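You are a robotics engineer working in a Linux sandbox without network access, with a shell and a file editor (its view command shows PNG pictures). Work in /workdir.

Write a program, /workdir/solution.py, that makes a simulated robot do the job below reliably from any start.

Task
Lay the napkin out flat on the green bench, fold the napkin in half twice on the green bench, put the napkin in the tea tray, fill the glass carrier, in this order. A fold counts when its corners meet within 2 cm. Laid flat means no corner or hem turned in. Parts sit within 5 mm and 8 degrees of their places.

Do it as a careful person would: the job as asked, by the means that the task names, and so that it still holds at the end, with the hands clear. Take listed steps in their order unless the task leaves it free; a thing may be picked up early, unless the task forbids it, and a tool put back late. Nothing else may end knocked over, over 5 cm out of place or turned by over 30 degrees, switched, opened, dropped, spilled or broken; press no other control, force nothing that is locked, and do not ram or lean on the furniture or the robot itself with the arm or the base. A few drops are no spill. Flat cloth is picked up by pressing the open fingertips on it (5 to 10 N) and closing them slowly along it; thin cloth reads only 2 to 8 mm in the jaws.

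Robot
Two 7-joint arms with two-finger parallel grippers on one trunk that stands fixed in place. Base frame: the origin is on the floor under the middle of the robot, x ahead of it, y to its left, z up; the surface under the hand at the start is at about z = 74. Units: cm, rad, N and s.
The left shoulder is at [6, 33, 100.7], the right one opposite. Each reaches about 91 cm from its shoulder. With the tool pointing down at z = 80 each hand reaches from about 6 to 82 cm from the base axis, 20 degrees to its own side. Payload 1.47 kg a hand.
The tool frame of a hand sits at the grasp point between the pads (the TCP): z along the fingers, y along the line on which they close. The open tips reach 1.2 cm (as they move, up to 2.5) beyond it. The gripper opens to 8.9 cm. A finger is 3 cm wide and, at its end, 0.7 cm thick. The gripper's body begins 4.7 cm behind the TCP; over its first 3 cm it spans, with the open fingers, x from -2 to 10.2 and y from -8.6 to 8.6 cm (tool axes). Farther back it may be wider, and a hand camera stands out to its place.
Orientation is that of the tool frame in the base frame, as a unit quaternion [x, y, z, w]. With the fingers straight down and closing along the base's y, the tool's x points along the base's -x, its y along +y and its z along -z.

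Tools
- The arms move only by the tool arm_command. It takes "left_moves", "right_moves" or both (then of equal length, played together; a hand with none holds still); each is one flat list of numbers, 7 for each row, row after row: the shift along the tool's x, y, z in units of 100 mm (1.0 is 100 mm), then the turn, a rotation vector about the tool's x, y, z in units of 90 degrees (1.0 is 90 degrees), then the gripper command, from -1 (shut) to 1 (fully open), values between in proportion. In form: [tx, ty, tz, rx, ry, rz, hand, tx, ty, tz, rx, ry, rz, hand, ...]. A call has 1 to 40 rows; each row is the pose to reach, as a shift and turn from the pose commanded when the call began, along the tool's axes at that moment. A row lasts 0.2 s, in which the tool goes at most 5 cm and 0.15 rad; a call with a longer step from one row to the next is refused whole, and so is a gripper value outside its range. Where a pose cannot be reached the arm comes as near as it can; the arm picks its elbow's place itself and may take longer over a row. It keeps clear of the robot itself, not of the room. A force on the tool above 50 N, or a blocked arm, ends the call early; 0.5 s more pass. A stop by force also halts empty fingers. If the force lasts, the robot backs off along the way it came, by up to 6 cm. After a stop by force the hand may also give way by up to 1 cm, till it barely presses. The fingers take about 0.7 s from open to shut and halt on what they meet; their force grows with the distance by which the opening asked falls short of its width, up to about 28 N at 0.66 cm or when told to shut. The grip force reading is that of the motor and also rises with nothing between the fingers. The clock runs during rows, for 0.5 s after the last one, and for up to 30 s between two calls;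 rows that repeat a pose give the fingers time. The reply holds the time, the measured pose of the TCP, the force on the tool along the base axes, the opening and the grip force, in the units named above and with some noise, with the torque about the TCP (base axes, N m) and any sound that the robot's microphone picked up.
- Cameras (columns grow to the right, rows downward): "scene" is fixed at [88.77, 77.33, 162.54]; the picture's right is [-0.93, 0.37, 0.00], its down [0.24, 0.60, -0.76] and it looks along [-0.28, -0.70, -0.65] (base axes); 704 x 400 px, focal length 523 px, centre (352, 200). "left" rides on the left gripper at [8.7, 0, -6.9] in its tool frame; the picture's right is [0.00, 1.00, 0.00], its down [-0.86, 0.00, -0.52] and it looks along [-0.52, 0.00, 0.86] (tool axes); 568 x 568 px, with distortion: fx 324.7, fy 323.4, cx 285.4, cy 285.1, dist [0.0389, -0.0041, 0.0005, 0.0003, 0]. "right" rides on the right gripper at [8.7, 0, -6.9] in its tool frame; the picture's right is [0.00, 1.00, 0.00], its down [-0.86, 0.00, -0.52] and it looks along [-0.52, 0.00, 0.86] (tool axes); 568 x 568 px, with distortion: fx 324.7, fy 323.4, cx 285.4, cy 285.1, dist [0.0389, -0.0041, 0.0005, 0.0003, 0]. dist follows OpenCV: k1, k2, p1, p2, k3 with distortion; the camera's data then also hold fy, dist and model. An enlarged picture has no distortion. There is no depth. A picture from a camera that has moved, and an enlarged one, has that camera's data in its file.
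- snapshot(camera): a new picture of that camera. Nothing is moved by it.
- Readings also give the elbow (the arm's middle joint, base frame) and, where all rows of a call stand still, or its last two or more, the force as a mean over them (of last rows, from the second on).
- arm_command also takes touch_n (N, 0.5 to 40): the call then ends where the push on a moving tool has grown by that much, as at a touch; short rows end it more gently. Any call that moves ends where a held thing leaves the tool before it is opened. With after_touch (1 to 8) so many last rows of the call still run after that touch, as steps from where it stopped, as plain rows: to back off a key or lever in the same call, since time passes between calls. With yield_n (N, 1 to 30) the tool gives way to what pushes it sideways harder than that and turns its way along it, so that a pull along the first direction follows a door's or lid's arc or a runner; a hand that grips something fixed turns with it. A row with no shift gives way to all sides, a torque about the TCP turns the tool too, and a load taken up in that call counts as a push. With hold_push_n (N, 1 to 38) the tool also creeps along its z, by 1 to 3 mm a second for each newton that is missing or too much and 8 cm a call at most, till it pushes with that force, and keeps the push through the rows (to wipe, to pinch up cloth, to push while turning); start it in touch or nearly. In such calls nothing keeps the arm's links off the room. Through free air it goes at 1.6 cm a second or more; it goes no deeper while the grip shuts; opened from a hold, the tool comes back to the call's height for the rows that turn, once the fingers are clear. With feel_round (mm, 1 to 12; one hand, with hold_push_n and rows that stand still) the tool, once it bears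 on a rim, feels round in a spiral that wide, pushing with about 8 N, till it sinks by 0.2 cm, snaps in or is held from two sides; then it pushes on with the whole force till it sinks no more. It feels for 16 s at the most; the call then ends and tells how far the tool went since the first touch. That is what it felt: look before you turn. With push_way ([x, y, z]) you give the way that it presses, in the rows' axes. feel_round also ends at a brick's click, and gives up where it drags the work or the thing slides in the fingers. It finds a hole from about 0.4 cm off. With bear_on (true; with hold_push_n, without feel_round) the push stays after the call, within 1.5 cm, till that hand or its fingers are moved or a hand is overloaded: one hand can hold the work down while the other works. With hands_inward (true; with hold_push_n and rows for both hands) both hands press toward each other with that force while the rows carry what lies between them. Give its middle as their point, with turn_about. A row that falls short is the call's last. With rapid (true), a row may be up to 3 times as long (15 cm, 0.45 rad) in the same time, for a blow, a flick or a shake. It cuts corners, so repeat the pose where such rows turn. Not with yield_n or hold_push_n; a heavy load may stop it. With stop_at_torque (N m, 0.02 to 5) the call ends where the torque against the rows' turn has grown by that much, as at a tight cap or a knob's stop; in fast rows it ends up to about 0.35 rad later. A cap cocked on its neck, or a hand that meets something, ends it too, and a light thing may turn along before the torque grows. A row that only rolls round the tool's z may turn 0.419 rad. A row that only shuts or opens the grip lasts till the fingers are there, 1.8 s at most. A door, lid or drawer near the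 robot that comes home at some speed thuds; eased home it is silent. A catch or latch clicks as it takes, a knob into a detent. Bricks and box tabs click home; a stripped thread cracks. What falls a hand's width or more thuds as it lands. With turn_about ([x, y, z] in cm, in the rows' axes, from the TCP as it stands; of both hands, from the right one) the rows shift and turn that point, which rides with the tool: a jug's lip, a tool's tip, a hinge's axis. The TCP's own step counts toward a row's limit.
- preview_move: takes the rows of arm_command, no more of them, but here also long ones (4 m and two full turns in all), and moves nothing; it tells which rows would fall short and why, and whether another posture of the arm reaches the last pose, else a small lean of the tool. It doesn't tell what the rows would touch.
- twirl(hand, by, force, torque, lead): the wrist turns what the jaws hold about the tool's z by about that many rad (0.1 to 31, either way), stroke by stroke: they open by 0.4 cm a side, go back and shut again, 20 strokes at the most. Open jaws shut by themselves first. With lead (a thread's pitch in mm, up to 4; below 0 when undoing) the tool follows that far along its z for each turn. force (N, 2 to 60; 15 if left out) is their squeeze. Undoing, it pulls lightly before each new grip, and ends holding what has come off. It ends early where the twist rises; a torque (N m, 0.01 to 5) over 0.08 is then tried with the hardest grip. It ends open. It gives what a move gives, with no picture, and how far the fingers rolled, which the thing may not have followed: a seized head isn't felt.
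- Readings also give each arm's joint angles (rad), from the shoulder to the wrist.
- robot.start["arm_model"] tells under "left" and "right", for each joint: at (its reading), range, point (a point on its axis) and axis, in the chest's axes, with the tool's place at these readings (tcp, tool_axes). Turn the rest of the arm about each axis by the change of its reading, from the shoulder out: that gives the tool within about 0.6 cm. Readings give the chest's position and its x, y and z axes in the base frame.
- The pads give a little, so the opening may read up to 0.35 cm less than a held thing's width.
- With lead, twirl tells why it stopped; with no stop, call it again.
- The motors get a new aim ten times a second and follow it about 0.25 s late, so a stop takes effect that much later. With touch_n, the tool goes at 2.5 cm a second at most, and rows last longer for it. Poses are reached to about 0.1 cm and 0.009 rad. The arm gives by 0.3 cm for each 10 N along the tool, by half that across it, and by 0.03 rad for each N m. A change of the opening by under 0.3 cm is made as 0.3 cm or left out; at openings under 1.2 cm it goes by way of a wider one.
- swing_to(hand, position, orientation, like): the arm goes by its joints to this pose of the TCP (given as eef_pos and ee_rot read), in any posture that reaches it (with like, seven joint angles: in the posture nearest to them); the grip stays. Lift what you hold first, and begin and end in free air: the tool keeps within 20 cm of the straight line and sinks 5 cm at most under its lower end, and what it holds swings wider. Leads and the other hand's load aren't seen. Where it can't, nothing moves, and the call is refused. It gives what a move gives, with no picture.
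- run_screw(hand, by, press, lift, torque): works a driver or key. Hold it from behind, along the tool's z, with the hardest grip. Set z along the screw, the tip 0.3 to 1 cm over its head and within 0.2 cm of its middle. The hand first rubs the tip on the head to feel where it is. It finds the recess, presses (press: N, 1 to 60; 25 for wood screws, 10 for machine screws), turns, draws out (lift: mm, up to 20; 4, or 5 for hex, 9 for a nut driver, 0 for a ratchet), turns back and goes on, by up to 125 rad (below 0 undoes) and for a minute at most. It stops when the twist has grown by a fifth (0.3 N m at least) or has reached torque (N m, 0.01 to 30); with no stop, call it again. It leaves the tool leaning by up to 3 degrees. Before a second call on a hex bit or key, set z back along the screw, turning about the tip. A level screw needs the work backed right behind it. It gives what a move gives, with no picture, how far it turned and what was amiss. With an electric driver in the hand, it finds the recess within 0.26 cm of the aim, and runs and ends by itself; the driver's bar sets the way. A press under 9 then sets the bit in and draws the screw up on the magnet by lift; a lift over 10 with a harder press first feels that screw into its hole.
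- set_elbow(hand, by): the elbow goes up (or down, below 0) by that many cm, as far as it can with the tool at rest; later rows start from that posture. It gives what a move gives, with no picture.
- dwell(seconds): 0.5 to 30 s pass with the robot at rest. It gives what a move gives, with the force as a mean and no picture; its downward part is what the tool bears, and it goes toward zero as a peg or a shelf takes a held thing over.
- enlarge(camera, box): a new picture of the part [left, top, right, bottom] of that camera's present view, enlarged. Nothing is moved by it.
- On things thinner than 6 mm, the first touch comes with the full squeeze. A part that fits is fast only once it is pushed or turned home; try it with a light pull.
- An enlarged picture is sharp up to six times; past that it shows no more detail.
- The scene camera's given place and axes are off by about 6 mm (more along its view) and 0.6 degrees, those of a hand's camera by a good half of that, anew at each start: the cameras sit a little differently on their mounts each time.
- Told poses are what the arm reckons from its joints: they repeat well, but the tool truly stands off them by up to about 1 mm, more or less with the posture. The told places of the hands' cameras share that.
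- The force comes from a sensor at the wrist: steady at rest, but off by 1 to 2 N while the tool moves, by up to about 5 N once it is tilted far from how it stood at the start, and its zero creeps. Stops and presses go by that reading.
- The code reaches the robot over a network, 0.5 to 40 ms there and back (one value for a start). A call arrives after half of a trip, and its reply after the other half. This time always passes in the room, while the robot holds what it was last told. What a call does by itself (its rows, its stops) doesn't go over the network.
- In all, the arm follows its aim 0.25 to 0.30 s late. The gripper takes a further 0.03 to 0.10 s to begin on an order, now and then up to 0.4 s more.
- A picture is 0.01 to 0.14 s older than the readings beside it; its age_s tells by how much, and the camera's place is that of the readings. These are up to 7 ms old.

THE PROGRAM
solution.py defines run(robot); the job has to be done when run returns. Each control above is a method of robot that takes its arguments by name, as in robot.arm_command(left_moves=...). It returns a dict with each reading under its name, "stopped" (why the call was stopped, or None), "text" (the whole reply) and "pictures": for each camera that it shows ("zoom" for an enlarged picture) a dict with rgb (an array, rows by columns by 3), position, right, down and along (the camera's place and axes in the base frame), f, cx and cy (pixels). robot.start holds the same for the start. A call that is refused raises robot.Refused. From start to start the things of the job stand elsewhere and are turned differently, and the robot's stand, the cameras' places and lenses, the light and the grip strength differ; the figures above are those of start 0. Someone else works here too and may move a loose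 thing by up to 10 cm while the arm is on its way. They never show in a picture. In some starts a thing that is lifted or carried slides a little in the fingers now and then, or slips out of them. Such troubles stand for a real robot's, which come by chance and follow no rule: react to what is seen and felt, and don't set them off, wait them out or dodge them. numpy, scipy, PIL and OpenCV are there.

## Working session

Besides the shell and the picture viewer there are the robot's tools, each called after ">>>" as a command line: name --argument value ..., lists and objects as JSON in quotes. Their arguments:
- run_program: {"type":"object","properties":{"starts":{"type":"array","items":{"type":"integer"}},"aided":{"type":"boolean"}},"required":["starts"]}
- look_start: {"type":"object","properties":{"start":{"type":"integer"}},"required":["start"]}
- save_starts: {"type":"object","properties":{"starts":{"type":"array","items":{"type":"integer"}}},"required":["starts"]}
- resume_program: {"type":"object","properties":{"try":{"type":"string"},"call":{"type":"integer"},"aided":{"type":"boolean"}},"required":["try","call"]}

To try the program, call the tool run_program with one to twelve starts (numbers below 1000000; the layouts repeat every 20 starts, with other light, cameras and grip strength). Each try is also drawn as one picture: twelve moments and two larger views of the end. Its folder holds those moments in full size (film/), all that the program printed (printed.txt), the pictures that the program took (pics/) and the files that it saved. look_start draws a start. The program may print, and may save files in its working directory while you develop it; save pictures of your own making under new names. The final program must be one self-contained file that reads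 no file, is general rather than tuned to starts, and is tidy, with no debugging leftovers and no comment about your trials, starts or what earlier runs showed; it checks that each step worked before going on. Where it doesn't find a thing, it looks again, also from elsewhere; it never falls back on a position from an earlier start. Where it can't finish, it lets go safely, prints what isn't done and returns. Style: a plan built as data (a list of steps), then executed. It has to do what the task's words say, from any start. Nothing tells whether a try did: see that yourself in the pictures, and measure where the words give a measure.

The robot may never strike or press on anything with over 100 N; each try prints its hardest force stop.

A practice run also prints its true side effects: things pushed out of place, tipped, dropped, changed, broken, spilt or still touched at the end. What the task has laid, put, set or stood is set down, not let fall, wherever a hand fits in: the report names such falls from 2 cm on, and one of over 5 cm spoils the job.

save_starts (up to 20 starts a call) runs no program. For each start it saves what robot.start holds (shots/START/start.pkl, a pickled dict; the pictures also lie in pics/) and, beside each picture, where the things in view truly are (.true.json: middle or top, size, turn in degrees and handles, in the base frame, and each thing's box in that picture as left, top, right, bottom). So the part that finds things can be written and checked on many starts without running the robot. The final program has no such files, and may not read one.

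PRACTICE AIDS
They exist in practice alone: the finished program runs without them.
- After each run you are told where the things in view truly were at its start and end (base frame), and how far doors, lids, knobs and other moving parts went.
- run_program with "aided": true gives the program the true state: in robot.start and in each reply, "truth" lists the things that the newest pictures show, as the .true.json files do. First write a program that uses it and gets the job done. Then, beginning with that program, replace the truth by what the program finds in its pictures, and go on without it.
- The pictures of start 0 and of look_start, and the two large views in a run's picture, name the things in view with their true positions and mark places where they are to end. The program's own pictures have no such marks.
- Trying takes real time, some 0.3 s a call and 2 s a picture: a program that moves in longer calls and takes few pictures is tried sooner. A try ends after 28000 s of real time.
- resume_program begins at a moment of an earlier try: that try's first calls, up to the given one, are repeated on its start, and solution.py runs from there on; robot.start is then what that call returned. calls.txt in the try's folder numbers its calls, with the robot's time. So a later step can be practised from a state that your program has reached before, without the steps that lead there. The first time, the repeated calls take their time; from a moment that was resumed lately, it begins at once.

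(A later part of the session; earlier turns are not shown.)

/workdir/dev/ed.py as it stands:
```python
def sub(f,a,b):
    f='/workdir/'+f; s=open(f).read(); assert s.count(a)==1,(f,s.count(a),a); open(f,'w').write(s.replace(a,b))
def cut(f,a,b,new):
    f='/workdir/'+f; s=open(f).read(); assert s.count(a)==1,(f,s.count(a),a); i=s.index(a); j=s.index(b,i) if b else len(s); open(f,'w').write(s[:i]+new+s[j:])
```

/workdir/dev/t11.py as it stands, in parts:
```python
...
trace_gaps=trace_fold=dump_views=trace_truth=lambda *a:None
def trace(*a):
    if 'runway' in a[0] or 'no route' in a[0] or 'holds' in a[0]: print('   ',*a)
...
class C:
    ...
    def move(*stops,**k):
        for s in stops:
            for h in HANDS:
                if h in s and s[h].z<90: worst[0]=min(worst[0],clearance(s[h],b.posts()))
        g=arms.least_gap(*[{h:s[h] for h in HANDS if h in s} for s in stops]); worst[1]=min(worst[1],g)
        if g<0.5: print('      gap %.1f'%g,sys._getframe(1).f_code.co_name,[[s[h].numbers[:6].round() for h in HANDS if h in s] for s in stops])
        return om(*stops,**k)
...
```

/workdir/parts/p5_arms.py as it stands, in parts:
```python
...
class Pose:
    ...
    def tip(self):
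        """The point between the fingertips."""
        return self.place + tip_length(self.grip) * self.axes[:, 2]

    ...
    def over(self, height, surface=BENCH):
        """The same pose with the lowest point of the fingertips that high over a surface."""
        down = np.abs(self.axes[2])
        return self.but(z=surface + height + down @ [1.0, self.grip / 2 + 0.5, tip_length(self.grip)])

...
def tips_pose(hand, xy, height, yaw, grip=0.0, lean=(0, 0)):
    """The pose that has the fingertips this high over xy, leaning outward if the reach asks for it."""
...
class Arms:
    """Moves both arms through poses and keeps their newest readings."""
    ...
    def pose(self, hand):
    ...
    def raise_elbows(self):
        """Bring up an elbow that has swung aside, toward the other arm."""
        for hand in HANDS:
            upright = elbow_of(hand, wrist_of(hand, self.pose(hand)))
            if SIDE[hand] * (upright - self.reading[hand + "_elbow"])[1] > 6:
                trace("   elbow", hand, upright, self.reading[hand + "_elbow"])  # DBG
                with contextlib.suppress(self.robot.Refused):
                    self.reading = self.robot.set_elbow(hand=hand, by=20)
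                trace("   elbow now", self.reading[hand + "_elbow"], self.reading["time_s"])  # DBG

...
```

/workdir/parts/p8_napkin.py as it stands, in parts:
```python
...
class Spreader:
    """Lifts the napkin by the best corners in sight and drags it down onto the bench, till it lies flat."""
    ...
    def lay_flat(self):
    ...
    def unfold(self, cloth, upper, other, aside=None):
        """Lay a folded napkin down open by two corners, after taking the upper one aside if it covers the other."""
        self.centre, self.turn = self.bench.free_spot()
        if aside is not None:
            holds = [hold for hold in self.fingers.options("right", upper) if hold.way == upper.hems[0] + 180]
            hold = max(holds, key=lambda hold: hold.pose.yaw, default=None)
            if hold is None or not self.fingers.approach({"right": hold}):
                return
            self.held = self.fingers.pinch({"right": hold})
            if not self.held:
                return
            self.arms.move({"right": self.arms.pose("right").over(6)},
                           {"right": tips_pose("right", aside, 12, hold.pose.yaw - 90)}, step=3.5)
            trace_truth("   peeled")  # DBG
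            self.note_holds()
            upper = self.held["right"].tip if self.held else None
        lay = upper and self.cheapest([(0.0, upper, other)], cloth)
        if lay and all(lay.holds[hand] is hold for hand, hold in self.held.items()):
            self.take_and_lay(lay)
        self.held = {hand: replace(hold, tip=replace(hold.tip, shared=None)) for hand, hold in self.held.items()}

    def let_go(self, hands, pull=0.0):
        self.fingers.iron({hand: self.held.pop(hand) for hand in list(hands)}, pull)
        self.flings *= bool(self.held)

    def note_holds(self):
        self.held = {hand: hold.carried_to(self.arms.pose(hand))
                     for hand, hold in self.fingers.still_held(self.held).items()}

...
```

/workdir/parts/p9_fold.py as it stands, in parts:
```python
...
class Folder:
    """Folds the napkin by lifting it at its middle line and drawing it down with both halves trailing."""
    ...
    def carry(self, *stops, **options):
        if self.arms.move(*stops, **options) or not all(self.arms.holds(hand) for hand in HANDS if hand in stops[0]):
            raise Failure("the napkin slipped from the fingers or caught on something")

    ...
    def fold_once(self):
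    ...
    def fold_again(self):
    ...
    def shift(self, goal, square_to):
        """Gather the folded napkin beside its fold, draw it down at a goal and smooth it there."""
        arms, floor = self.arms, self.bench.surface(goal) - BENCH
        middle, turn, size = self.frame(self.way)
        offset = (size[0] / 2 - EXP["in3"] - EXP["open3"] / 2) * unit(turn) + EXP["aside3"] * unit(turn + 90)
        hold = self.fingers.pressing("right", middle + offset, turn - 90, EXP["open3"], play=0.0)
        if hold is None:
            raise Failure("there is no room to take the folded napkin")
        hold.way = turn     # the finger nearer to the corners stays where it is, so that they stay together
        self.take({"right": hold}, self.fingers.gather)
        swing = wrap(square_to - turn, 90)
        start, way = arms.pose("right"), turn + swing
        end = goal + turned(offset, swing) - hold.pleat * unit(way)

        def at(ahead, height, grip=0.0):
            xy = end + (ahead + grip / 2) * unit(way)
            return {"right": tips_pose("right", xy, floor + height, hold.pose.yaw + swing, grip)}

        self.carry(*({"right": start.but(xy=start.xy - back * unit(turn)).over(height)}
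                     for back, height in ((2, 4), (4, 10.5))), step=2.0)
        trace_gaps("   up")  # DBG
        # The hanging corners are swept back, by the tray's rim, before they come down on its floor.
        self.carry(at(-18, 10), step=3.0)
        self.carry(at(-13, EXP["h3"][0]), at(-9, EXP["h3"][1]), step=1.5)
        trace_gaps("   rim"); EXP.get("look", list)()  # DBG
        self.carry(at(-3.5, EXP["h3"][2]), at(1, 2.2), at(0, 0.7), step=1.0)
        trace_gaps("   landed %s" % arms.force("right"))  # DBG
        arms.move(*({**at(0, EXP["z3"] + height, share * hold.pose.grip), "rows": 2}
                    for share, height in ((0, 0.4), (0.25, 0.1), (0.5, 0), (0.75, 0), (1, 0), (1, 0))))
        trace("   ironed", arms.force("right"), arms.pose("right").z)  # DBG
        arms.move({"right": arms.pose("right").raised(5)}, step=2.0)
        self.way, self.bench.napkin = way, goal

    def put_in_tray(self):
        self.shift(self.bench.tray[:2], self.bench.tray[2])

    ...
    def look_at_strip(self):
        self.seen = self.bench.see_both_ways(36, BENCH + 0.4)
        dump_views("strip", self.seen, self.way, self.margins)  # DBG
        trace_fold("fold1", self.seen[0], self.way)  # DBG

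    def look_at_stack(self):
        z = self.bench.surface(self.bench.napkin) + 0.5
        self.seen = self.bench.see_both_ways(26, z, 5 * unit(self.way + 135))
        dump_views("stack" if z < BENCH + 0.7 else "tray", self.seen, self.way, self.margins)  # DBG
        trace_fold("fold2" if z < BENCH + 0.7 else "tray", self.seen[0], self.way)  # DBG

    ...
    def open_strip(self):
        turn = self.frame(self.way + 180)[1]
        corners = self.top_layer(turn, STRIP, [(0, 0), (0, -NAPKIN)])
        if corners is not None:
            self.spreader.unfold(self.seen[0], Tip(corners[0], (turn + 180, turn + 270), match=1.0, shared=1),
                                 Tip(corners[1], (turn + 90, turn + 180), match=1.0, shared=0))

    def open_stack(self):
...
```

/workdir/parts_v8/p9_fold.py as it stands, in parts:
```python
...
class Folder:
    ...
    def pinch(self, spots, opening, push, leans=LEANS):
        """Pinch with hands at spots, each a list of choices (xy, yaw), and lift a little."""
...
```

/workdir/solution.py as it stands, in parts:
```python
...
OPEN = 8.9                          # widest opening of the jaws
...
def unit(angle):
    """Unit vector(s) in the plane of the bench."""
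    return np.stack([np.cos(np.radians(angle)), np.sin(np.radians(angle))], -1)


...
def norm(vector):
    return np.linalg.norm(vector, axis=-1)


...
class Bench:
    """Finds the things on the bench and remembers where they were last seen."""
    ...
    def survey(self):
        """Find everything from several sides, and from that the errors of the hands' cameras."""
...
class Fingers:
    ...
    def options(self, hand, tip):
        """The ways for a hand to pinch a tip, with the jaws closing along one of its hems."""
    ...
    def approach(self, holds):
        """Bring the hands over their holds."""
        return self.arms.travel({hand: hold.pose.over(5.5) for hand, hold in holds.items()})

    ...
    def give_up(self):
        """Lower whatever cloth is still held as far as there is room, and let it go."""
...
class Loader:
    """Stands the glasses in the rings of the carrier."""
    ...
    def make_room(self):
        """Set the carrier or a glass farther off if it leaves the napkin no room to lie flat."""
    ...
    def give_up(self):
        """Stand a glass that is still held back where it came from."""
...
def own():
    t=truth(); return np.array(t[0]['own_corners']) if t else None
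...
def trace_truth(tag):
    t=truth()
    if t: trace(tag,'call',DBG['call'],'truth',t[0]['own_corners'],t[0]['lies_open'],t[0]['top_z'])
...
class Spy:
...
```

View /workdir/viz/a.jpg

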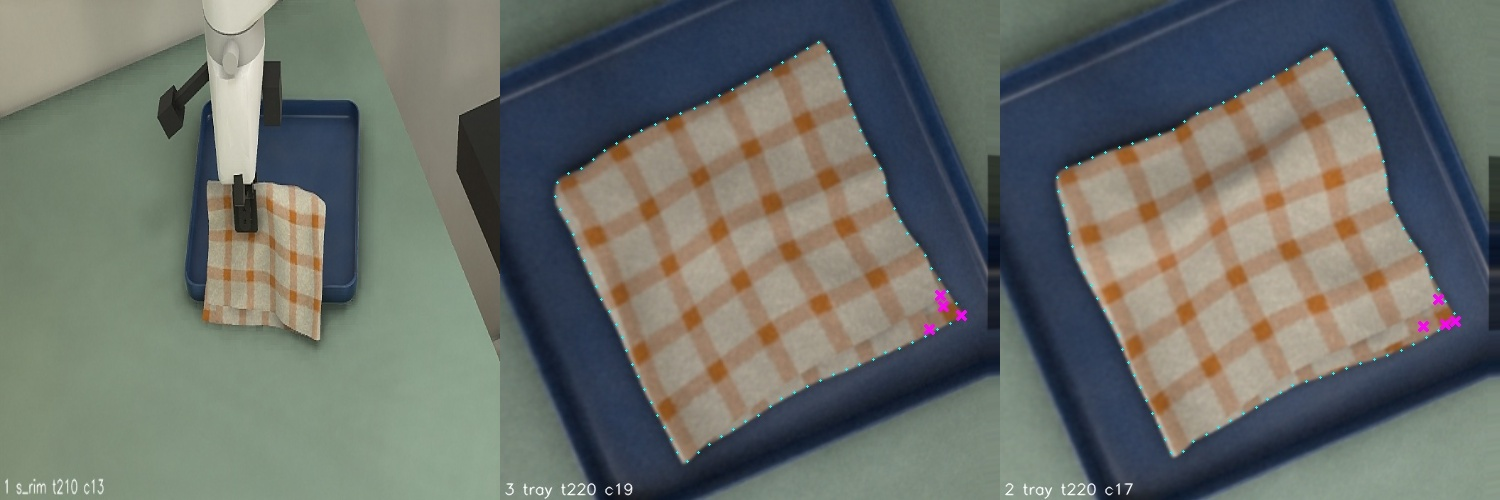

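```bash
cd /workdir && cat > /tmp/e5.py <<'EOF'
exec(open('/workdir/dev/ed.py').read())
f='parts/p9_fold.py'
cut(f,'        # The hanging corners are swept back','        trace_gaps("   landed %s"','''        # The tray's rim sweeps the hanging corners back, and the step back at the end turns the fold forward.
        first, *rest = [at(-18, 10), at(-13, 7.5), at(-9, 6.5), at(-3.5, 4.9)] if floor else [at(-9, 10), at(-3.5, 5.6)]
        self.carry(first, step=3.0)
        self.carry(*rest, at(1, 2.2), at(0, 0.7), step=1.2)
''')
sub(f,'''        arms.move(*({**at(0, EXP["z3"] + height, share * hold.pose.grip), "rows": 2}''','''        arms.move(*({**at(0, height - 0.15, share * OPEN), "rows": 2}''')
sub(f,'- hold.pleat * unit(way)\n','- (hold.pleat - 1) * unit(way)\n')
sub(f,'EXP["in3"]','1.6')
f='parts/p8_napkin.py'
cut(f,'        if aside is not None:','        lay = upper and self.cheapest','''        if aside is not None:
            upper = self.peel(upper, aside)
''')
sub(f,'''    def let_go(self, hands, pull=0.0):''','''    def peel(self, tip, aside):
        """Pinch the top layer's corner with the right hand and take it aside. Returns it as it is then, or None."""
        for deeper in (0.0, 1.0, 2.0):
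            holds = self.fingers.options("right", replace(tip, xy=tip.xy - deeper * unit(tip.outward)))
            hold = max((hold for hold in holds if hold.way == tip.hems[0] + 180),
                       key=lambda hold: hold.pose.yaw, default=None)
            if hold and self.fingers.approach({"right": hold}) and self.fingers.pinch({"right": hold}):
                self.held = {"right": hold}
                self.arms.move({"right": self.arms.pose("right").over(6)},
                               {"right": tips_pose("right", aside, 12, hold.pose.yaw - 90)}, step=3.5)
                trace_truth("   peeled")  # DBG
                self.note_holds()
                break
        return self.held["right"].tip if self.held else None

    def let_go(self, hands, pull=0.0):''')
sub('parts/p5_arms.py','[1] > 6:','[1] > 9:')
EOF
python3 /tmp/e5.py; cat > dev/exp.py <<'EOF'
import os,random
EXP=dict(until=1e9,shift1=0.45,shift2=0.15,hem2=1.2,dskew=0.0,aside3=2.0,open3=8.9)
EOF
cat > dev/x21.py <<'EOF'
def gap_now(n):
    C=own(); return np.sort(norm(C[:,None]-C)[np.triu_indices(4,1)])[n]
def run(robot):
    v=int(os.getcwd().split('start')[-1]); robot=Spy(robot); rnd=random.Random(v); EXP['until']=830
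    arms=Arms(robot); bench=Bench(arms); S=Spreader(arms,bench); F=Folder(arms,bench,S); L=Loader(arms,bench); fails=0
    while fails<8 and DBG['t']<EXP['until']:
        try:
            if not bench.known: bench.survey()
            EXP.update(shift1=rnd.choice([0.3,0.6]),shift2=rnd.choice([-0.15,0.1,0.35]),dskew=rnd.choice([-0.6,0,0.6]),aside3=rnd.choice([1.2,3.0]),open3=rnd.choice([8.3,8.9])); trace('EXP',EXP)
            L.make_room(); S.lay_flat(); trace('DONE lay_flat'); trace('FLAT',0,own().tolist())
            F.fold_once(); F.look_at_strip()
            if gap_now(1)>2.0: trace('UNFOLD strip'); F.open_strip(); continue
            F.fold_again(); F.look_at_stack()
            if gap_now(5)<2.6: F.put_in_tray(); F.look_at_stack()
            if DBG['t']>EXP['until']-150: break
            trace('UNFOLD stack'); F.open_stack()
        except Failure as e:
            trace('FAIL',e); fails+=1; L.give_up(); S.fingers.give_up(); S.held={}
            if isinstance(e,Moved): bench.known=False
        except Exception as e:
            import traceback; trace('FAIL EXC',traceback.format_exc()); fails+=3; S.fingers.give_up(); S.held={}
EOF
python3 dev/build.py dev dev/exp.py && python3 dev/t11.py 17,6 && python3 dev/build.py dev dev/exp.py dev/x21.py && python3 -m pyflakes solution.py 2>/dev/null | head; sed -n '/def lay_flat/,/def unfold/p' parts/p8_napkin.py
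```

```text
2119 lines
17 [ 48.75 -12.95] 0.0
       runway (np.float64(0.9040167799415838), array([ 34.75, -12.45])) [ 34.75 -12.95]
     fold1 worst [0.8 6.1]
    holds 1.642541309908601 0.0 hem {'left': (array([49.83,  4.3 ]), 1.0, (0, 0), array([180.,  -0.,   0.]), 810), 'right': (array([ 49.83, -29.2 ]), 1.0, (0, 0), array([180.,  -0.,  -0.]), 630)} {'left': 180.0, 'right': 180.00000000000003}
     open strip worst [0.3 9. ]
       runway (np.float64(0.2), array([ 41.92, -20.3 ])) [ 41.92 -19.3 ]
     fold2 worst [1.6 3.6]
    holds 3.627814914520223 0.0 hem {'left': (array([49.62, -7.63]), 1.0, (0, 0), array([180.,  -0.,  -0.]), 810), 'right': (array([ 43.52, -30.13]), 1.0, (0, 0), array([180.,   0.,   0.]), 630)} {'left': 270.0000000000001, 'right': 179.99999999999991}
     open stack worst [1.6 3.9]
     tray worst [1.8 9. ]
     tray again worst [1.8 9. ]
     back worst [2.7 9. ]
6 [ 50.05 -29.55] 0.0
       runway (np.float64(0.0), array([ 36.05, -29.55])) [ 36.05 -29.55]
     fold1 worst [2.6 6.1]
    holds 0.2712569766476949 0.0 hem {'left': (array([ 51.13, -12.8 ]), 1.0, (0, 0), array([180.,  -0.,   0.]), 810), 'right': (array([ 51.12, -46.3 ]), 1.0, (0, 0), array([180.,  -0.,   0.]), 630)} {'left': 179.99999999999994, 'right': 179.99999999999994}
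     open strip worst [0. 9.]
       runway (np.float64(0.0), array([ 43.22, -36.4 ])) [ 43.22 -36.4 ]
      gap 0.5 carry [[array([ 35., -29.,  84.,   0.,  28.,   0.]), array([ 50., -29.,  84., 180.,   0.,   0.])], [array([ 35., -23.,  90.,   0.,  28.,   0.]), array([ 50., -23.,  90., 180.,   0.,   0.])], [array([ 35., -13.,  93.,   0.,  28.,   0.]), array([ 50., -13.,  93., 180.,   0.,   0.])]]
     fold2 worst [2.3 0.5]
    holds 1.402814914520226 0.0 hem {'left': (array([ 50.92, -23.72]), 1.0, (0, 0), array([ 90.,   0., -14.]), 720), 'right': (array([ 44.83, -46.23]), 1.0, (0, 0), array([180.,   0.,   0.]), 630)} {'left': 180.00000000000006, 'right': 180.00000000000006}
      (out of model reach) left [ 64.42 -16.65  77.34 180.    21.     0.     0.  ]
      (out of model reach) left [ 64.42 -16.65  76.84 180.    21.     0.     0.  ]
     open stack worst [-0.   2.9]
     tray worst [1.8 9. ]
     tray again worst [1.8 9. ]
     back worst [2.7 9. ]
2140 lines
    def lay_flat(self):
        self.held, smoothed, strokes = self.fingers.still_held(self.held), False, 0
        for attempt in range(60):
            free = "left" if "right" in self.held else "right"
            cloth = self.bench.see_napkin(free, whole=not self.held)
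            self.centre, self.turn = self.bench.free_spot()
            if smoothed and cloth.stray() < (0.9 if attempt < 14 else 1.1):
                strokes += 1
                if strokes > 2 or not self.unshear(cloth):
                    return
                continue
            if DBG["t"] > EXP["until"]: break  # DBG
            # Pressing on a corner that is turned in would crease it for good.
            smoothed = (not smoothed and not self.held and cloth.area > 0.88 * NAPKIN ** 2
                        and max(tip.missing for tip in cloth.corners()) < (0.9 if attempt < 10 else 1.4))
            if smoothed:
                self.square_up(cloth)
                continue
            lay = self.cheapest(self.pairs(cloth), cloth)
            if self.held and self.flings < 2 and not (lay and lay.by_hem):
                self.lay_by_one()
            elif lay and self.flings < 7 and all(lay.holds.get(hand) is self.held[hand] for hand in self.held):
                self.take_and_lay(lay)
            elif self.held:
                self.let_go(self.held)
            else:
                raise Failure("no part of the napkin is in reach")
        raise Failure("the napkin did not come to lie flat")

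    def unfold(self, cloth, upper, other, aside=None):
```

>>> run_program --starts '[107,111,117,120,108,106,114,119,102,103,105,113]' --aided true

```text
start 107: the program ran to its end; ended at 843 s after 449 calls; force stops 0; side effects: napkin is still touched; picture: runs/074_start107/film.png
truly, at the start (base frame, cm): napkin middle [42.0, -30.0, 76.1], its own corners [[43.4, -28.6, 74.1], [32.5, -35.2, 74.6], [36.4, -27.6, 75.2], [43.2, -32.6, 78.9]], 17% lying open; green bench top [59.8, -29.8, 74.0], turned -90.0 degrees; tea tray top [42.1, -59.7, 74.4], turned -106.0 degrees; glass carrier middle [49.5, 2.2, 80.7], turned -99.0 degrees; chai glass middle [27.9, -7.4, 78.0], turned -107.0 degrees; chai glass middle [27.3, 3.4, 78.0], turned -85.0 degrees; chai glass middle [36.2, -7.3, 78.0], turned -96.0 degrees; chai glass middle [35.8, 3.0, 78.0], turned -87.0 degrees; tea tray middle [42.1, -59.7, 75.1], turned -106.0 degrees; spice box middle [55.6, 14.7, 57.5], turned -90.0 degrees
truly, at the end (base frame, cm): napkin middle [50.8, -31.9, 74.7], its own corners [[69.8, -20.8, 74.6], [59.6, -30.2, 76.4], [37.4, -42.3, 74.5], [57.6, -36.6, 74.1]], 41% lying open; green bench top [59.8, -29.8, 74.0], turned -90.0 degrees; tea tray top [42.1, -59.7, 74.4], turned -106.0 degrees; glass carrier middle [49.5, 2.2, 80.7], turned -99.0 degrees; chai glass middle [27.9, -7.4, 78.0], turned -107.0 degrees; chai glass middle [27.3, 3.4, 78.0], turned -85.0 degrees; chai glass middle [43.7, -8.3, 76.4], turned -84.0 degrees; chai glass middle [35.8, 3.0, 78.0], turned -87.0 degrees; tea tray middle [42.1, -59.7, 75.1], turned -106.0 degrees

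start 111: the program ran to its end; ended at 856 s after 492 calls; force stops 0; side effects: napkin is still touched; picture: runs/074_start111/film.png
truly, at the start (base frame, cm): napkin middle [52.0, -20.0, 76.1], its own corners [[53.4, -18.5, 74.1], [42.5, -25.2, 74.6], [46.4, -17.5, 75.2], [53.2, -22.6, 78.9]], 17% lying open; green bench top [69.8, -19.8, 74.0], turned -90.0 degrees; tea tray top [52.5, -49.2, 74.4], turned -72.0 degrees; glass carrier middle [61.0, 7.8, 80.7], turned -94.0 degrees; chai glass middle [36.4, 4.3, 78.0], turned -89.0 degrees; chai glass middle [39.2, 13.4, 78.0], turned -114.0 degrees; chai glass middle [48.0, 4.0, 78.0], turned -78.0 degrees; chai glass middle [49.0, 12.0, 78.0], turned -85.0 degrees; tea tray middle [52.5, -49.2, 75.1], turned -72.0 degrees
truly, at the end (base frame, cm): napkin middle [41.5, -17.0, 75.0], its own corners [[51.1, -12.1, 74.1], [34.7, -32.6, 74.1], [57.8, -16.2, 74.3], [33.4, -1.3, 74.1]], 40% lying open; green bench top [69.8, -19.8, 74.0], turned -90.0 degrees; tea tray top [52.5, -49.2, 74.4], turned -72.0 degrees; glass carrier middle [61.0, 7.9, 80.7], turned -94.0 degrees; chai glass middle [36.4, 4.5, 78.0], turned -92.0 degrees; chai glass middle [39.2, 13.4, 78.0], turned -114.0 degrees; chai glass middle [48.0, 4.0, 78.0], turned -78.0 degrees; chai glass middle [49.0, 12.0, 78.0], turned -85.0 degrees; tea tray middle [52.5, -49.2, 75.1], turned -72.0 degrees

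start 117: the program ran to its end; ended at 845 s after 473 calls; force stops 0; side effects: none; picture: runs/074_start117/film.png
truly, at the start (base frame, cm): napkin middle [47.0, -15.0, 76.1], its own corners [[48.4, -13.5, 74.1], [37.5, -20.2, 74.6], [41.4, -12.5, 75.2], [48.2, -17.6, 78.9]], 17% lying open; green bench top [64.8, -14.8, 74.0], turned -90.0 degrees; tea tray top [47.5, -45.7, 74.4], turned -113.0 degrees; glass carrier middle [53.5, 11.9, 80.7], turned -92.0 degrees; chai glass middle [32.0, 8.5, 78.0], turned -93.0 degrees; chai glass middle [31.6, 19.5, 78.0], turned -90.0 degrees; chai glass middle [40.4, 7.6, 78.0], turned -89.0 degrees; chai glass middle [41.7, 19.9, 78.0], turned -86.0 degrees; tea tray middle [47.5, -45.7, 75.1], turned -113.0 degrees
truly, at the end (base frame, cm): napkin middle [50.0, -12.3, 74.2], its own corners [[66.6, -29.1, 74.1], [65.1, 2.7, 74.1], [33.5, 4.0, 74.1], [35.0, -29.6, 74.4]], 96% lying open; green bench top [64.8, -14.8, 74.0], turned -90.0 degrees; tea tray top [47.5, -45.7, 74.4], turned -113.0 degrees; glass carrier middle [53.5, 11.9, 80.7], turned -92.0 degrees; chai glass middle [31.9, 8.6, 78.0], turned -92.0 degrees; chai glass middle [31.6, 19.5, 78.0], turned -90.0 degrees; chai glass middle [40.4, 7.6, 78.0], turned -89.0 degrees; chai glass middle [41.7, 19.9, 78.0], turned -86.0 degrees

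start 120: the program ran to its end; ended at 833 s after 496 calls; force stops 0; side effects: none; picture: runs/074_start120/film.png
truly, at the start (base frame, cm): napkin middle [52.0, -20.0, 76.1], its own corners [[53.4, -18.5, 74.1], [42.5, -25.2, 74.6], [46.4, -17.5, 75.2], [53.2, -22.6, 78.9]], 17% lying open; green bench top [69.8, -19.8, 74.0], turned -90.0 degrees; tea tray top [52.7, -52.9, 74.4], turned -117.0 degrees; glass carrier middle [59.7, 10.3, 80.7], turned -94.0 degrees; chai glass middle [37.0, 4.2, 78.0], turned -87.0 degrees; chai glass middle [38.1, 15.0, 78.0], turned -108.0 degrees; chai glass middle [46.2, 1.4, 78.0], turned -57.0 degrees; chai glass middle [46.2, 10.1, 78.0], turned -86.0 degrees; tea tray middle [52.7, -52.9, 75.1], turned -117.0 degrees
truly, at the end (base frame, cm): napkin middle [49.6, -20.4, 74.3], its own corners [[65.1, -2.3, 74.5], [65.6, -35.5, 75.0], [34.4, -33.2, 74.1], [32.5, -5.2, 74.3]], 91% lying open; green bench top [69.8, -19.8, 74.0], turned -90.0 degrees; tea tray top [52.6, -53.7, 74.4], turned -116.0 degrees; glass carrier middle [59.7, 10.3, 80.7], turned -94.0 degrees; chai glass middle [37.0, 4.2, 78.0], turned -87.0 degrees; chai glass middle [38.1, 15.0, 78.0], turned -108.0 degrees; chai glass middle [46.2, 1.4, 78.0], turned -57.0 degrees; chai glass middle [46.2, 10.1, 78.0], turned -86.0 degrees

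start 108: the program ran to its end; ended at 843 s after 450 calls; force stops 0; side effects: none; picture: runs/074_start108/film.png
truly, at the start (base frame, cm): napkin middle [42.0, -20.0, 76.1], its own corners [[43.4, -18.5, 74.1], [32.5, -25.2, 74.6], [36.4, -17.5, 75.2], [43.2, -22.6, 78.9]], 17% lying open; green bench top [59.8, -19.8, 74.0], turned -90.0 degrees; tea tray top [40.8, -49.7, 74.4], turned -88.0 degrees; glass carrier middle [51.5, 6.3, 80.7], turned -108.0 degrees; chai glass middle [26.7, 2.4, 78.0], turned -63.0 degrees; chai glass middle [26.6, 14.2, 78.0], turned -68.0 degrees; chai glass middle [36.2, 1.6, 78.0], turned -100.0 degrees; chai glass middle [37.9, 13.0, 78.0], turned -68.0 degrees; tea tray middle [40.8, -49.7, 75.1], turned -88.0 degrees
truly, at the end (base frame, cm): napkin middle [47.0, -20.6, 74.1], its own corners [[30.8, -3.7, 74.3], [30.6, -36.6, 74.1], [60.8, -37.1, 74.6], [60.7, -6.4, 74.9]], 96% lying open; green bench top [59.8, -19.8, 74.0], turned -90.0 degrees; tea tray top [40.9, -50.3, 74.4], turned -87.0 degrees; glass carrier middle [51.5, 6.3, 80.7], turned -108.0 degrees; chai glass middle [26.7, 2.4, 78.0], turned -63.0 degrees; chai glass middle [26.6, 14.2, 78.0], turned -68.0 degrees; chai glass middle [36.2, 1.6, 78.0], turned -100.0 degrees; chai glass middle [37.9, 13.0, 78.0], turned -68.0 degrees

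start 106: the program ran to its end; ended at 850 s after 487 calls; force stops 0; side effects: none; picture: runs/074_start106/film.png
truly, at the start (base frame, cm): napkin middle [52.0, -30.0, 76.1], its own corners [[53.4, -28.5, 74.1], [42.5, -35.2, 74.6], [46.4, -27.5, 75.2], [53.2, -32.6, 78.9]], 17% lying open; green bench top [69.8, -29.8, 74.0], turned -90.0 degrees; tea tray top [49.8, -63.3, 74.4], turned -68.0 degrees; glass carrier middle [60.7, -3.4, 80.7], turned -80.0 degrees; chai glass middle [38.9, -6.8, 78.0], turned -82.0 degrees; chai glass middle [37.1, 1.6, 78.0], turned -79.0 degrees; chai glass middle [47.6, -5.1, 78.0], turned -92.0 degrees; chai glass middle [47.8, 4.2, 78.0], turned -98.0 degrees; tea tray middle [49.8, -63.3, 75.1], turned -68.0 degrees
truly, at the end (base frame, cm): napkin middle [48.3, -28.7, 74.3], its own corners [[32.0, -47.4, 74.1], [65.1, -43.4, 75.0], [63.1, -11.7, 75.1], [34.3, -14.0, 74.1]], 94% lying open; green bench top [69.8, -29.8, 74.0], turned -90.0 degrees; tea tray top [49.8, -63.3, 74.4], turned -68.0 degrees; glass carrier middle [60.7, -3.4, 80.7], turned -80.0 degrees; chai glass middle [38.9, -6.8, 78.0], turned -82.0 degrees; chai glass middle [37.1, 1.6, 78.0], turned -79.0 degrees; chai glass middle [47.6, -5.1, 78.0], turned -92.0 degrees; chai glass middle [47.8, 4.2, 78.0], turned -98.0 degrees

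start 114: the program ran to its end; ended at 427 s after 255 calls; force stops 0; side effects: none; picture: runs/074_start114/film.png
truly, at the start (base frame, cm): napkin middle [42.0, -30.0, 76.1], its own corners [[43.4, -28.5, 74.1], [32.5, -35.2, 74.6], [36.4, -27.5, 75.2], [43.2, -32.6, 78.9]], 17% lying open; green bench top [59.8, -29.8, 74.0], turned -90.0 degrees; tea tray top [43.8, -59.8, 74.4], turned -76.0 degrees; glass carrier middle [52.4, -0.7, 80.7], turned -105.0 degrees; chai glass middle [29.4, -7.1, 78.0], turned -82.0 degrees; chai glass middle [30.0, 5.5, 78.0], turned -89.0 degrees; chai glass middle [37.0, -5.5, 78.0], turned -87.0 degrees; chai glass middle [39.3, 4.5, 78.0], turned -74.0 degrees; tea tray middle [43.8, -59.8, 75.1], turned -76.0 degrees
truly, at the end (base frame, cm): napkin middle [51.5, -30.3, 74.2], its own corners [[32.7, -15.5, 74.1], [36.1, -48.6, 74.7], [68.5, -45.1, 74.7], [66.0, -11.3, 74.1]], 96% lying open; green bench top [59.8, -29.8, 74.0], turned -90.0 degrees; tea tray top [43.8, -59.8, 74.4], turned -76.0 degrees; glass carrier middle [52.4, -0.7, 80.7], turned -105.0 degrees; chai glass middle [29.4, -7.1, 78.0], turned -82.0 degrees; chai glass middle [30.0, 5.5, 78.0], turned -89.0 degrees; chai glass middle [37.0, -5.5, 78.0], turned -87.0 degrees; chai glass middle [39.3, 4.5, 78.0], turned -74.0 degrees; tea tray middle [43.8, -59.8, 75.1], turned -76.0 degrees

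start 119: the program ran to its end; ended at 833 s after 480 calls; force stops 0; side effects: none; picture: runs/074_start119/film.png
truly, at the start (base frame, cm): napkin middle [47.0, -30.0, 76.1], its own corners [[48.4, -28.5, 74.1], [37.5, -35.2, 74.6], [41.4, -27.5, 75.2], [48.2, -32.6, 78.9]], 17% lying open; green bench top [64.8, -29.8, 74.0], turned -90.0 degrees; tea tray top [47.9, -64.7, 74.4], turned -86.0 degrees; glass carrier middle [54.7, -3.3, 80.7], turned -78.0 degrees; chai glass middle [31.9, -6.6, 78.0], turned -82.0 degrees; chai glass middle [31.7, 4.1, 78.0], turned -64.0 degrees; chai glass middle [41.0, -8.6, 78.0], turned -113.0 degrees; chai glass middle [40.1, 0.1, 78.0], turned -88.0 degrees; tea tray middle [47.9, -64.7, 75.1], turned -86.0 degrees
truly, at the end (base frame, cm): napkin middle [46.9, -31.3, 74.4], its own corners [[62.9, -48.8, 74.1], [57.4, -23.0, 74.1], [32.6, -13.9, 75.3], [31.7, -44.4, 74.1]], 82% lying open; green bench top [64.8, -29.8, 74.0], turned -90.0 degrees; tea tray top [47.8, -64.7, 74.4], turned -86.0 degrees; glass carrier middle [54.7, -3.3, 80.7], turned -78.0 degrees; chai glass middle [31.9, -6.4, 78.0], turned -80.0 degrees; chai glass middle [31.7, 4.1, 78.0], turned -64.0 degrees; chai glass middle [41.0, -8.6, 78.0], turned -113.0 degrees; chai glass middle [40.1, 0.1, 78.0], turned -88.0 degrees; tea tray middle [47.8, -64.7, 75.1], turned -86.0 degrees

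start 102: the program ran to its end; ended at 852 s after 428 calls; force stops 0; side effects: none; picture: runs/074_start102/film.png
truly, at the start (base frame, cm): napkin middle [47.0, -15.0, 76.1], its own corners [[48.4, -13.5, 74.1], [37.5, -20.2, 74.6], [41.4, -12.5, 75.2], [48.2, -17.6, 78.9]], 17% lying open; green bench top [64.8, -14.8, 74.0], turned -90.0 degrees; tea tray top [45.1, -46.6, 74.4], turned -67.0 degrees; glass carrier middle [56.8, 14.6, 80.7], turned -85.0 degrees; chai glass middle [32.3, 6.2, 78.0], turned -96.0 degrees; chai glass middle [34.0, 17.1, 78.0], turned -95.0 degrees; chai glass middle [43.5, 7.2, 78.0], turned -101.0 degrees; chai glass middle [43.8, 18.7, 78.0], turned -74.0 degrees; tea tray middle [45.1, -46.6, 75.1], turned -67.0 degrees
truly, at the end (base frame, cm): napkin middle [49.4, -11.6, 74.2], its own corners [[31.6, 1.2, 74.1], [34.8, -29.6, 74.1], [67.8, -26.1, 74.1], [60.8, 2.6, 74.4]], 94% lying open; green bench top [64.8, -14.8, 74.0], turned -90.0 degrees; tea tray top [45.1, -46.6, 74.4], turned -67.0 degrees; glass carrier middle [56.8, 14.6, 80.7], turned -85.0 degrees; chai glass middle [38.3, 4.5, 76.4], turned -106.0 degrees; chai glass middle [34.0, 17.1, 78.0], turned -95.0 degrees; chai glass middle [43.7, 8.0, 78.0], turned -100.0 degrees; chai glass middle [43.8, 18.7, 78.0], turned -74.0 degrees

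start 103: the program ran to its end; ended at 850 s after 477 calls; force stops 0; side effects: none; picture: runs/074_start103/film.png
truly, at the start (base frame, cm): napkin middle [42.0, -20.0, 76.1], its own corners [[43.4, -18.5, 74.1], [32.5, -25.2, 74.6], [36.4, -17.5, 75.2], [43.2, -22.6, 78.9]], 17% lying open; green bench top [59.8, -19.8, 74.0], turned -90.0 degrees; tea tray top [42.1, -53.7, 74.4], turned -85.0 degrees; glass carrier middle [51.9, 7.2, 80.7], turned -85.0 degrees; chai glass middle [28.6, 3.1, 78.0], turned -90.0 degrees; chai glass middle [27.9, 12.5, 78.0], turned -59.0 degrees; chai glass middle [36.8, 4.6, 78.0], turned -101.0 degrees; chai glass middle [39.4, 14.5, 78.0], turned -96.0 degrees; tea tray middle [42.1, -53.7, 75.1], turned -85.0 degrees
truly, at the end (base frame, cm): napkin middle [49.4, -19.9, 74.2], its own corners [[31.7, -37.0, 74.5], [33.9, -3.4, 74.1], [66.2, -4.2, 75.0], [63.5, -36.1, 74.1]], 98% lying open; green bench top [59.8, -19.8, 74.0], turned -90.0 degrees; tea tray top [42.1, -53.7, 74.4], turned -85.0 degrees; glass carrier middle [51.9, 7.2, 80.7], turned -85.0 degrees; chai glass middle [28.6, 3.1, 78.0], turned -90.0 degrees; chai glass middle [27.9, 12.5, 78.0], turned -59.0 degrees; chai glass middle [36.8, 4.6, 78.0], turned -101.0 degrees; chai glass middle [39.4, 14.5, 78.0], turned -96.0 degrees

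start 105: the program ran to its end; ended at 838 s after 589 calls; force stops 0; side effects: napkin on the floor; picture: runs/074_start105/film.png
truly, at the start (base frame, cm): napkin middle [47.0, -15.0, 76.1], its own corners [[48.4, -13.5, 74.1], [37.5, -20.2, 74.6], [41.4, -12.5, 75.2], [48.2, -17.6, 78.9]], 17% lying open; green bench top [64.8, -14.8, 74.0], turned -90.0 degrees; tea tray top [47.3, -49.9, 74.4], turned -89.0 degrees; glass carrier middle [54.3, 12.6, 80.7], turned -93.0 degrees; chai glass middle [34.7, 9.8, 78.0], turned -86.0 degrees; chai glass middle [34.6, 17.8, 78.0], turned -95.0 degrees; chai glass middle [42.7, 9.9, 78.0], turned -94.0 degrees; chai glass middle [42.1, 19.0, 78.0], turned -93.0 degrees; tea tray middle [47.3, -49.9, 75.1], turned -89.0 degrees
truly, at the end (base frame, cm): napkin middle [22.4, 26.6, 1.5], its own corners [[32.1, 36.2, 0.4], [29.3, 43.8, 0.3], [14.3, 25.9, 0.3], [19.9, 14.0, 1.6]], 38% lying open; green bench top [64.8, -14.8, 74.0], turned -90.0 degrees; tea tray top [47.3, -49.9, 74.4], turned -89.0 degrees; glass carrier middle [54.3, 12.6, 80.7], turned -93.0 degrees; chai glass middle [34.7, 9.9, 78.0], turned -86.0 degrees; chai glass middle [34.6, 17.8, 78.0], turned -95.0 degrees; chai glass middle [42.7, 9.9, 78.0], turned -94.0 degrees; chai glass middle [48.7, 24.3, 78.0], turned -99.0 degrees

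start 113: the program ran to its end; ended at 854 s after 479 calls; force stops 0; side effects: none; picture: runs/074_start113/film.png
truly, at the start (base frame, cm): napkin middle [42.0, -15.0, 76.1], its own corners [[43.4, -13.5, 74.1], [32.5, -20.2, 74.6], [36.4, -12.5, 75.2], [43.2, -17.6, 78.9]], 17% lying open; green bench top [59.8, -14.8, 74.0], turned -90.0 degrees; tea tray top [43.1, -46.6, 74.4], turned -99.0 degrees; glass carrier middle [52.6, 16.4, 80.7], turned -96.0 degrees; chai glass middle [28.5, 8.1, 78.0], turned -87.0 degrees; chai glass middle [29.8, 20.0, 78.0], turned -80.0 degrees; chai glass middle [38.3, 7.4, 78.0], turned -81.0 degrees; chai glass middle [38.8, 18.1, 78.0], turned -85.0 degrees; tea tray middle [43.1, -46.6, 75.1], turned -99.0 degrees
truly, at the end (base frame, cm): napkin middle [50.0, -14.3, 74.1], its own corners [[34.7, -32.4, 74.1], [66.5, -28.2, 74.0], [65.5, 3.7, 74.1], [32.0, 0.4, 74.1]], 98% lying open; green bench top [59.8, -14.8, 74.0], turned -90.0 degrees; tea tray top [43.1, -46.8, 74.4], turned -98.0 degrees; glass carrier middle [52.6, 16.4, 80.7], turned -96.0 degrees; chai glass middle [28.5, 8.1, 78.0], turned -87.0 degrees; chai glass middle [29.8, 20.0, 78.0], turned -80.0 degrees; chai glass middle [38.3, 7.4, 78.0], turned -81.0 degrees; chai glass middle [38.8, 18.1, 78.0], turned -85.0 degrees
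```

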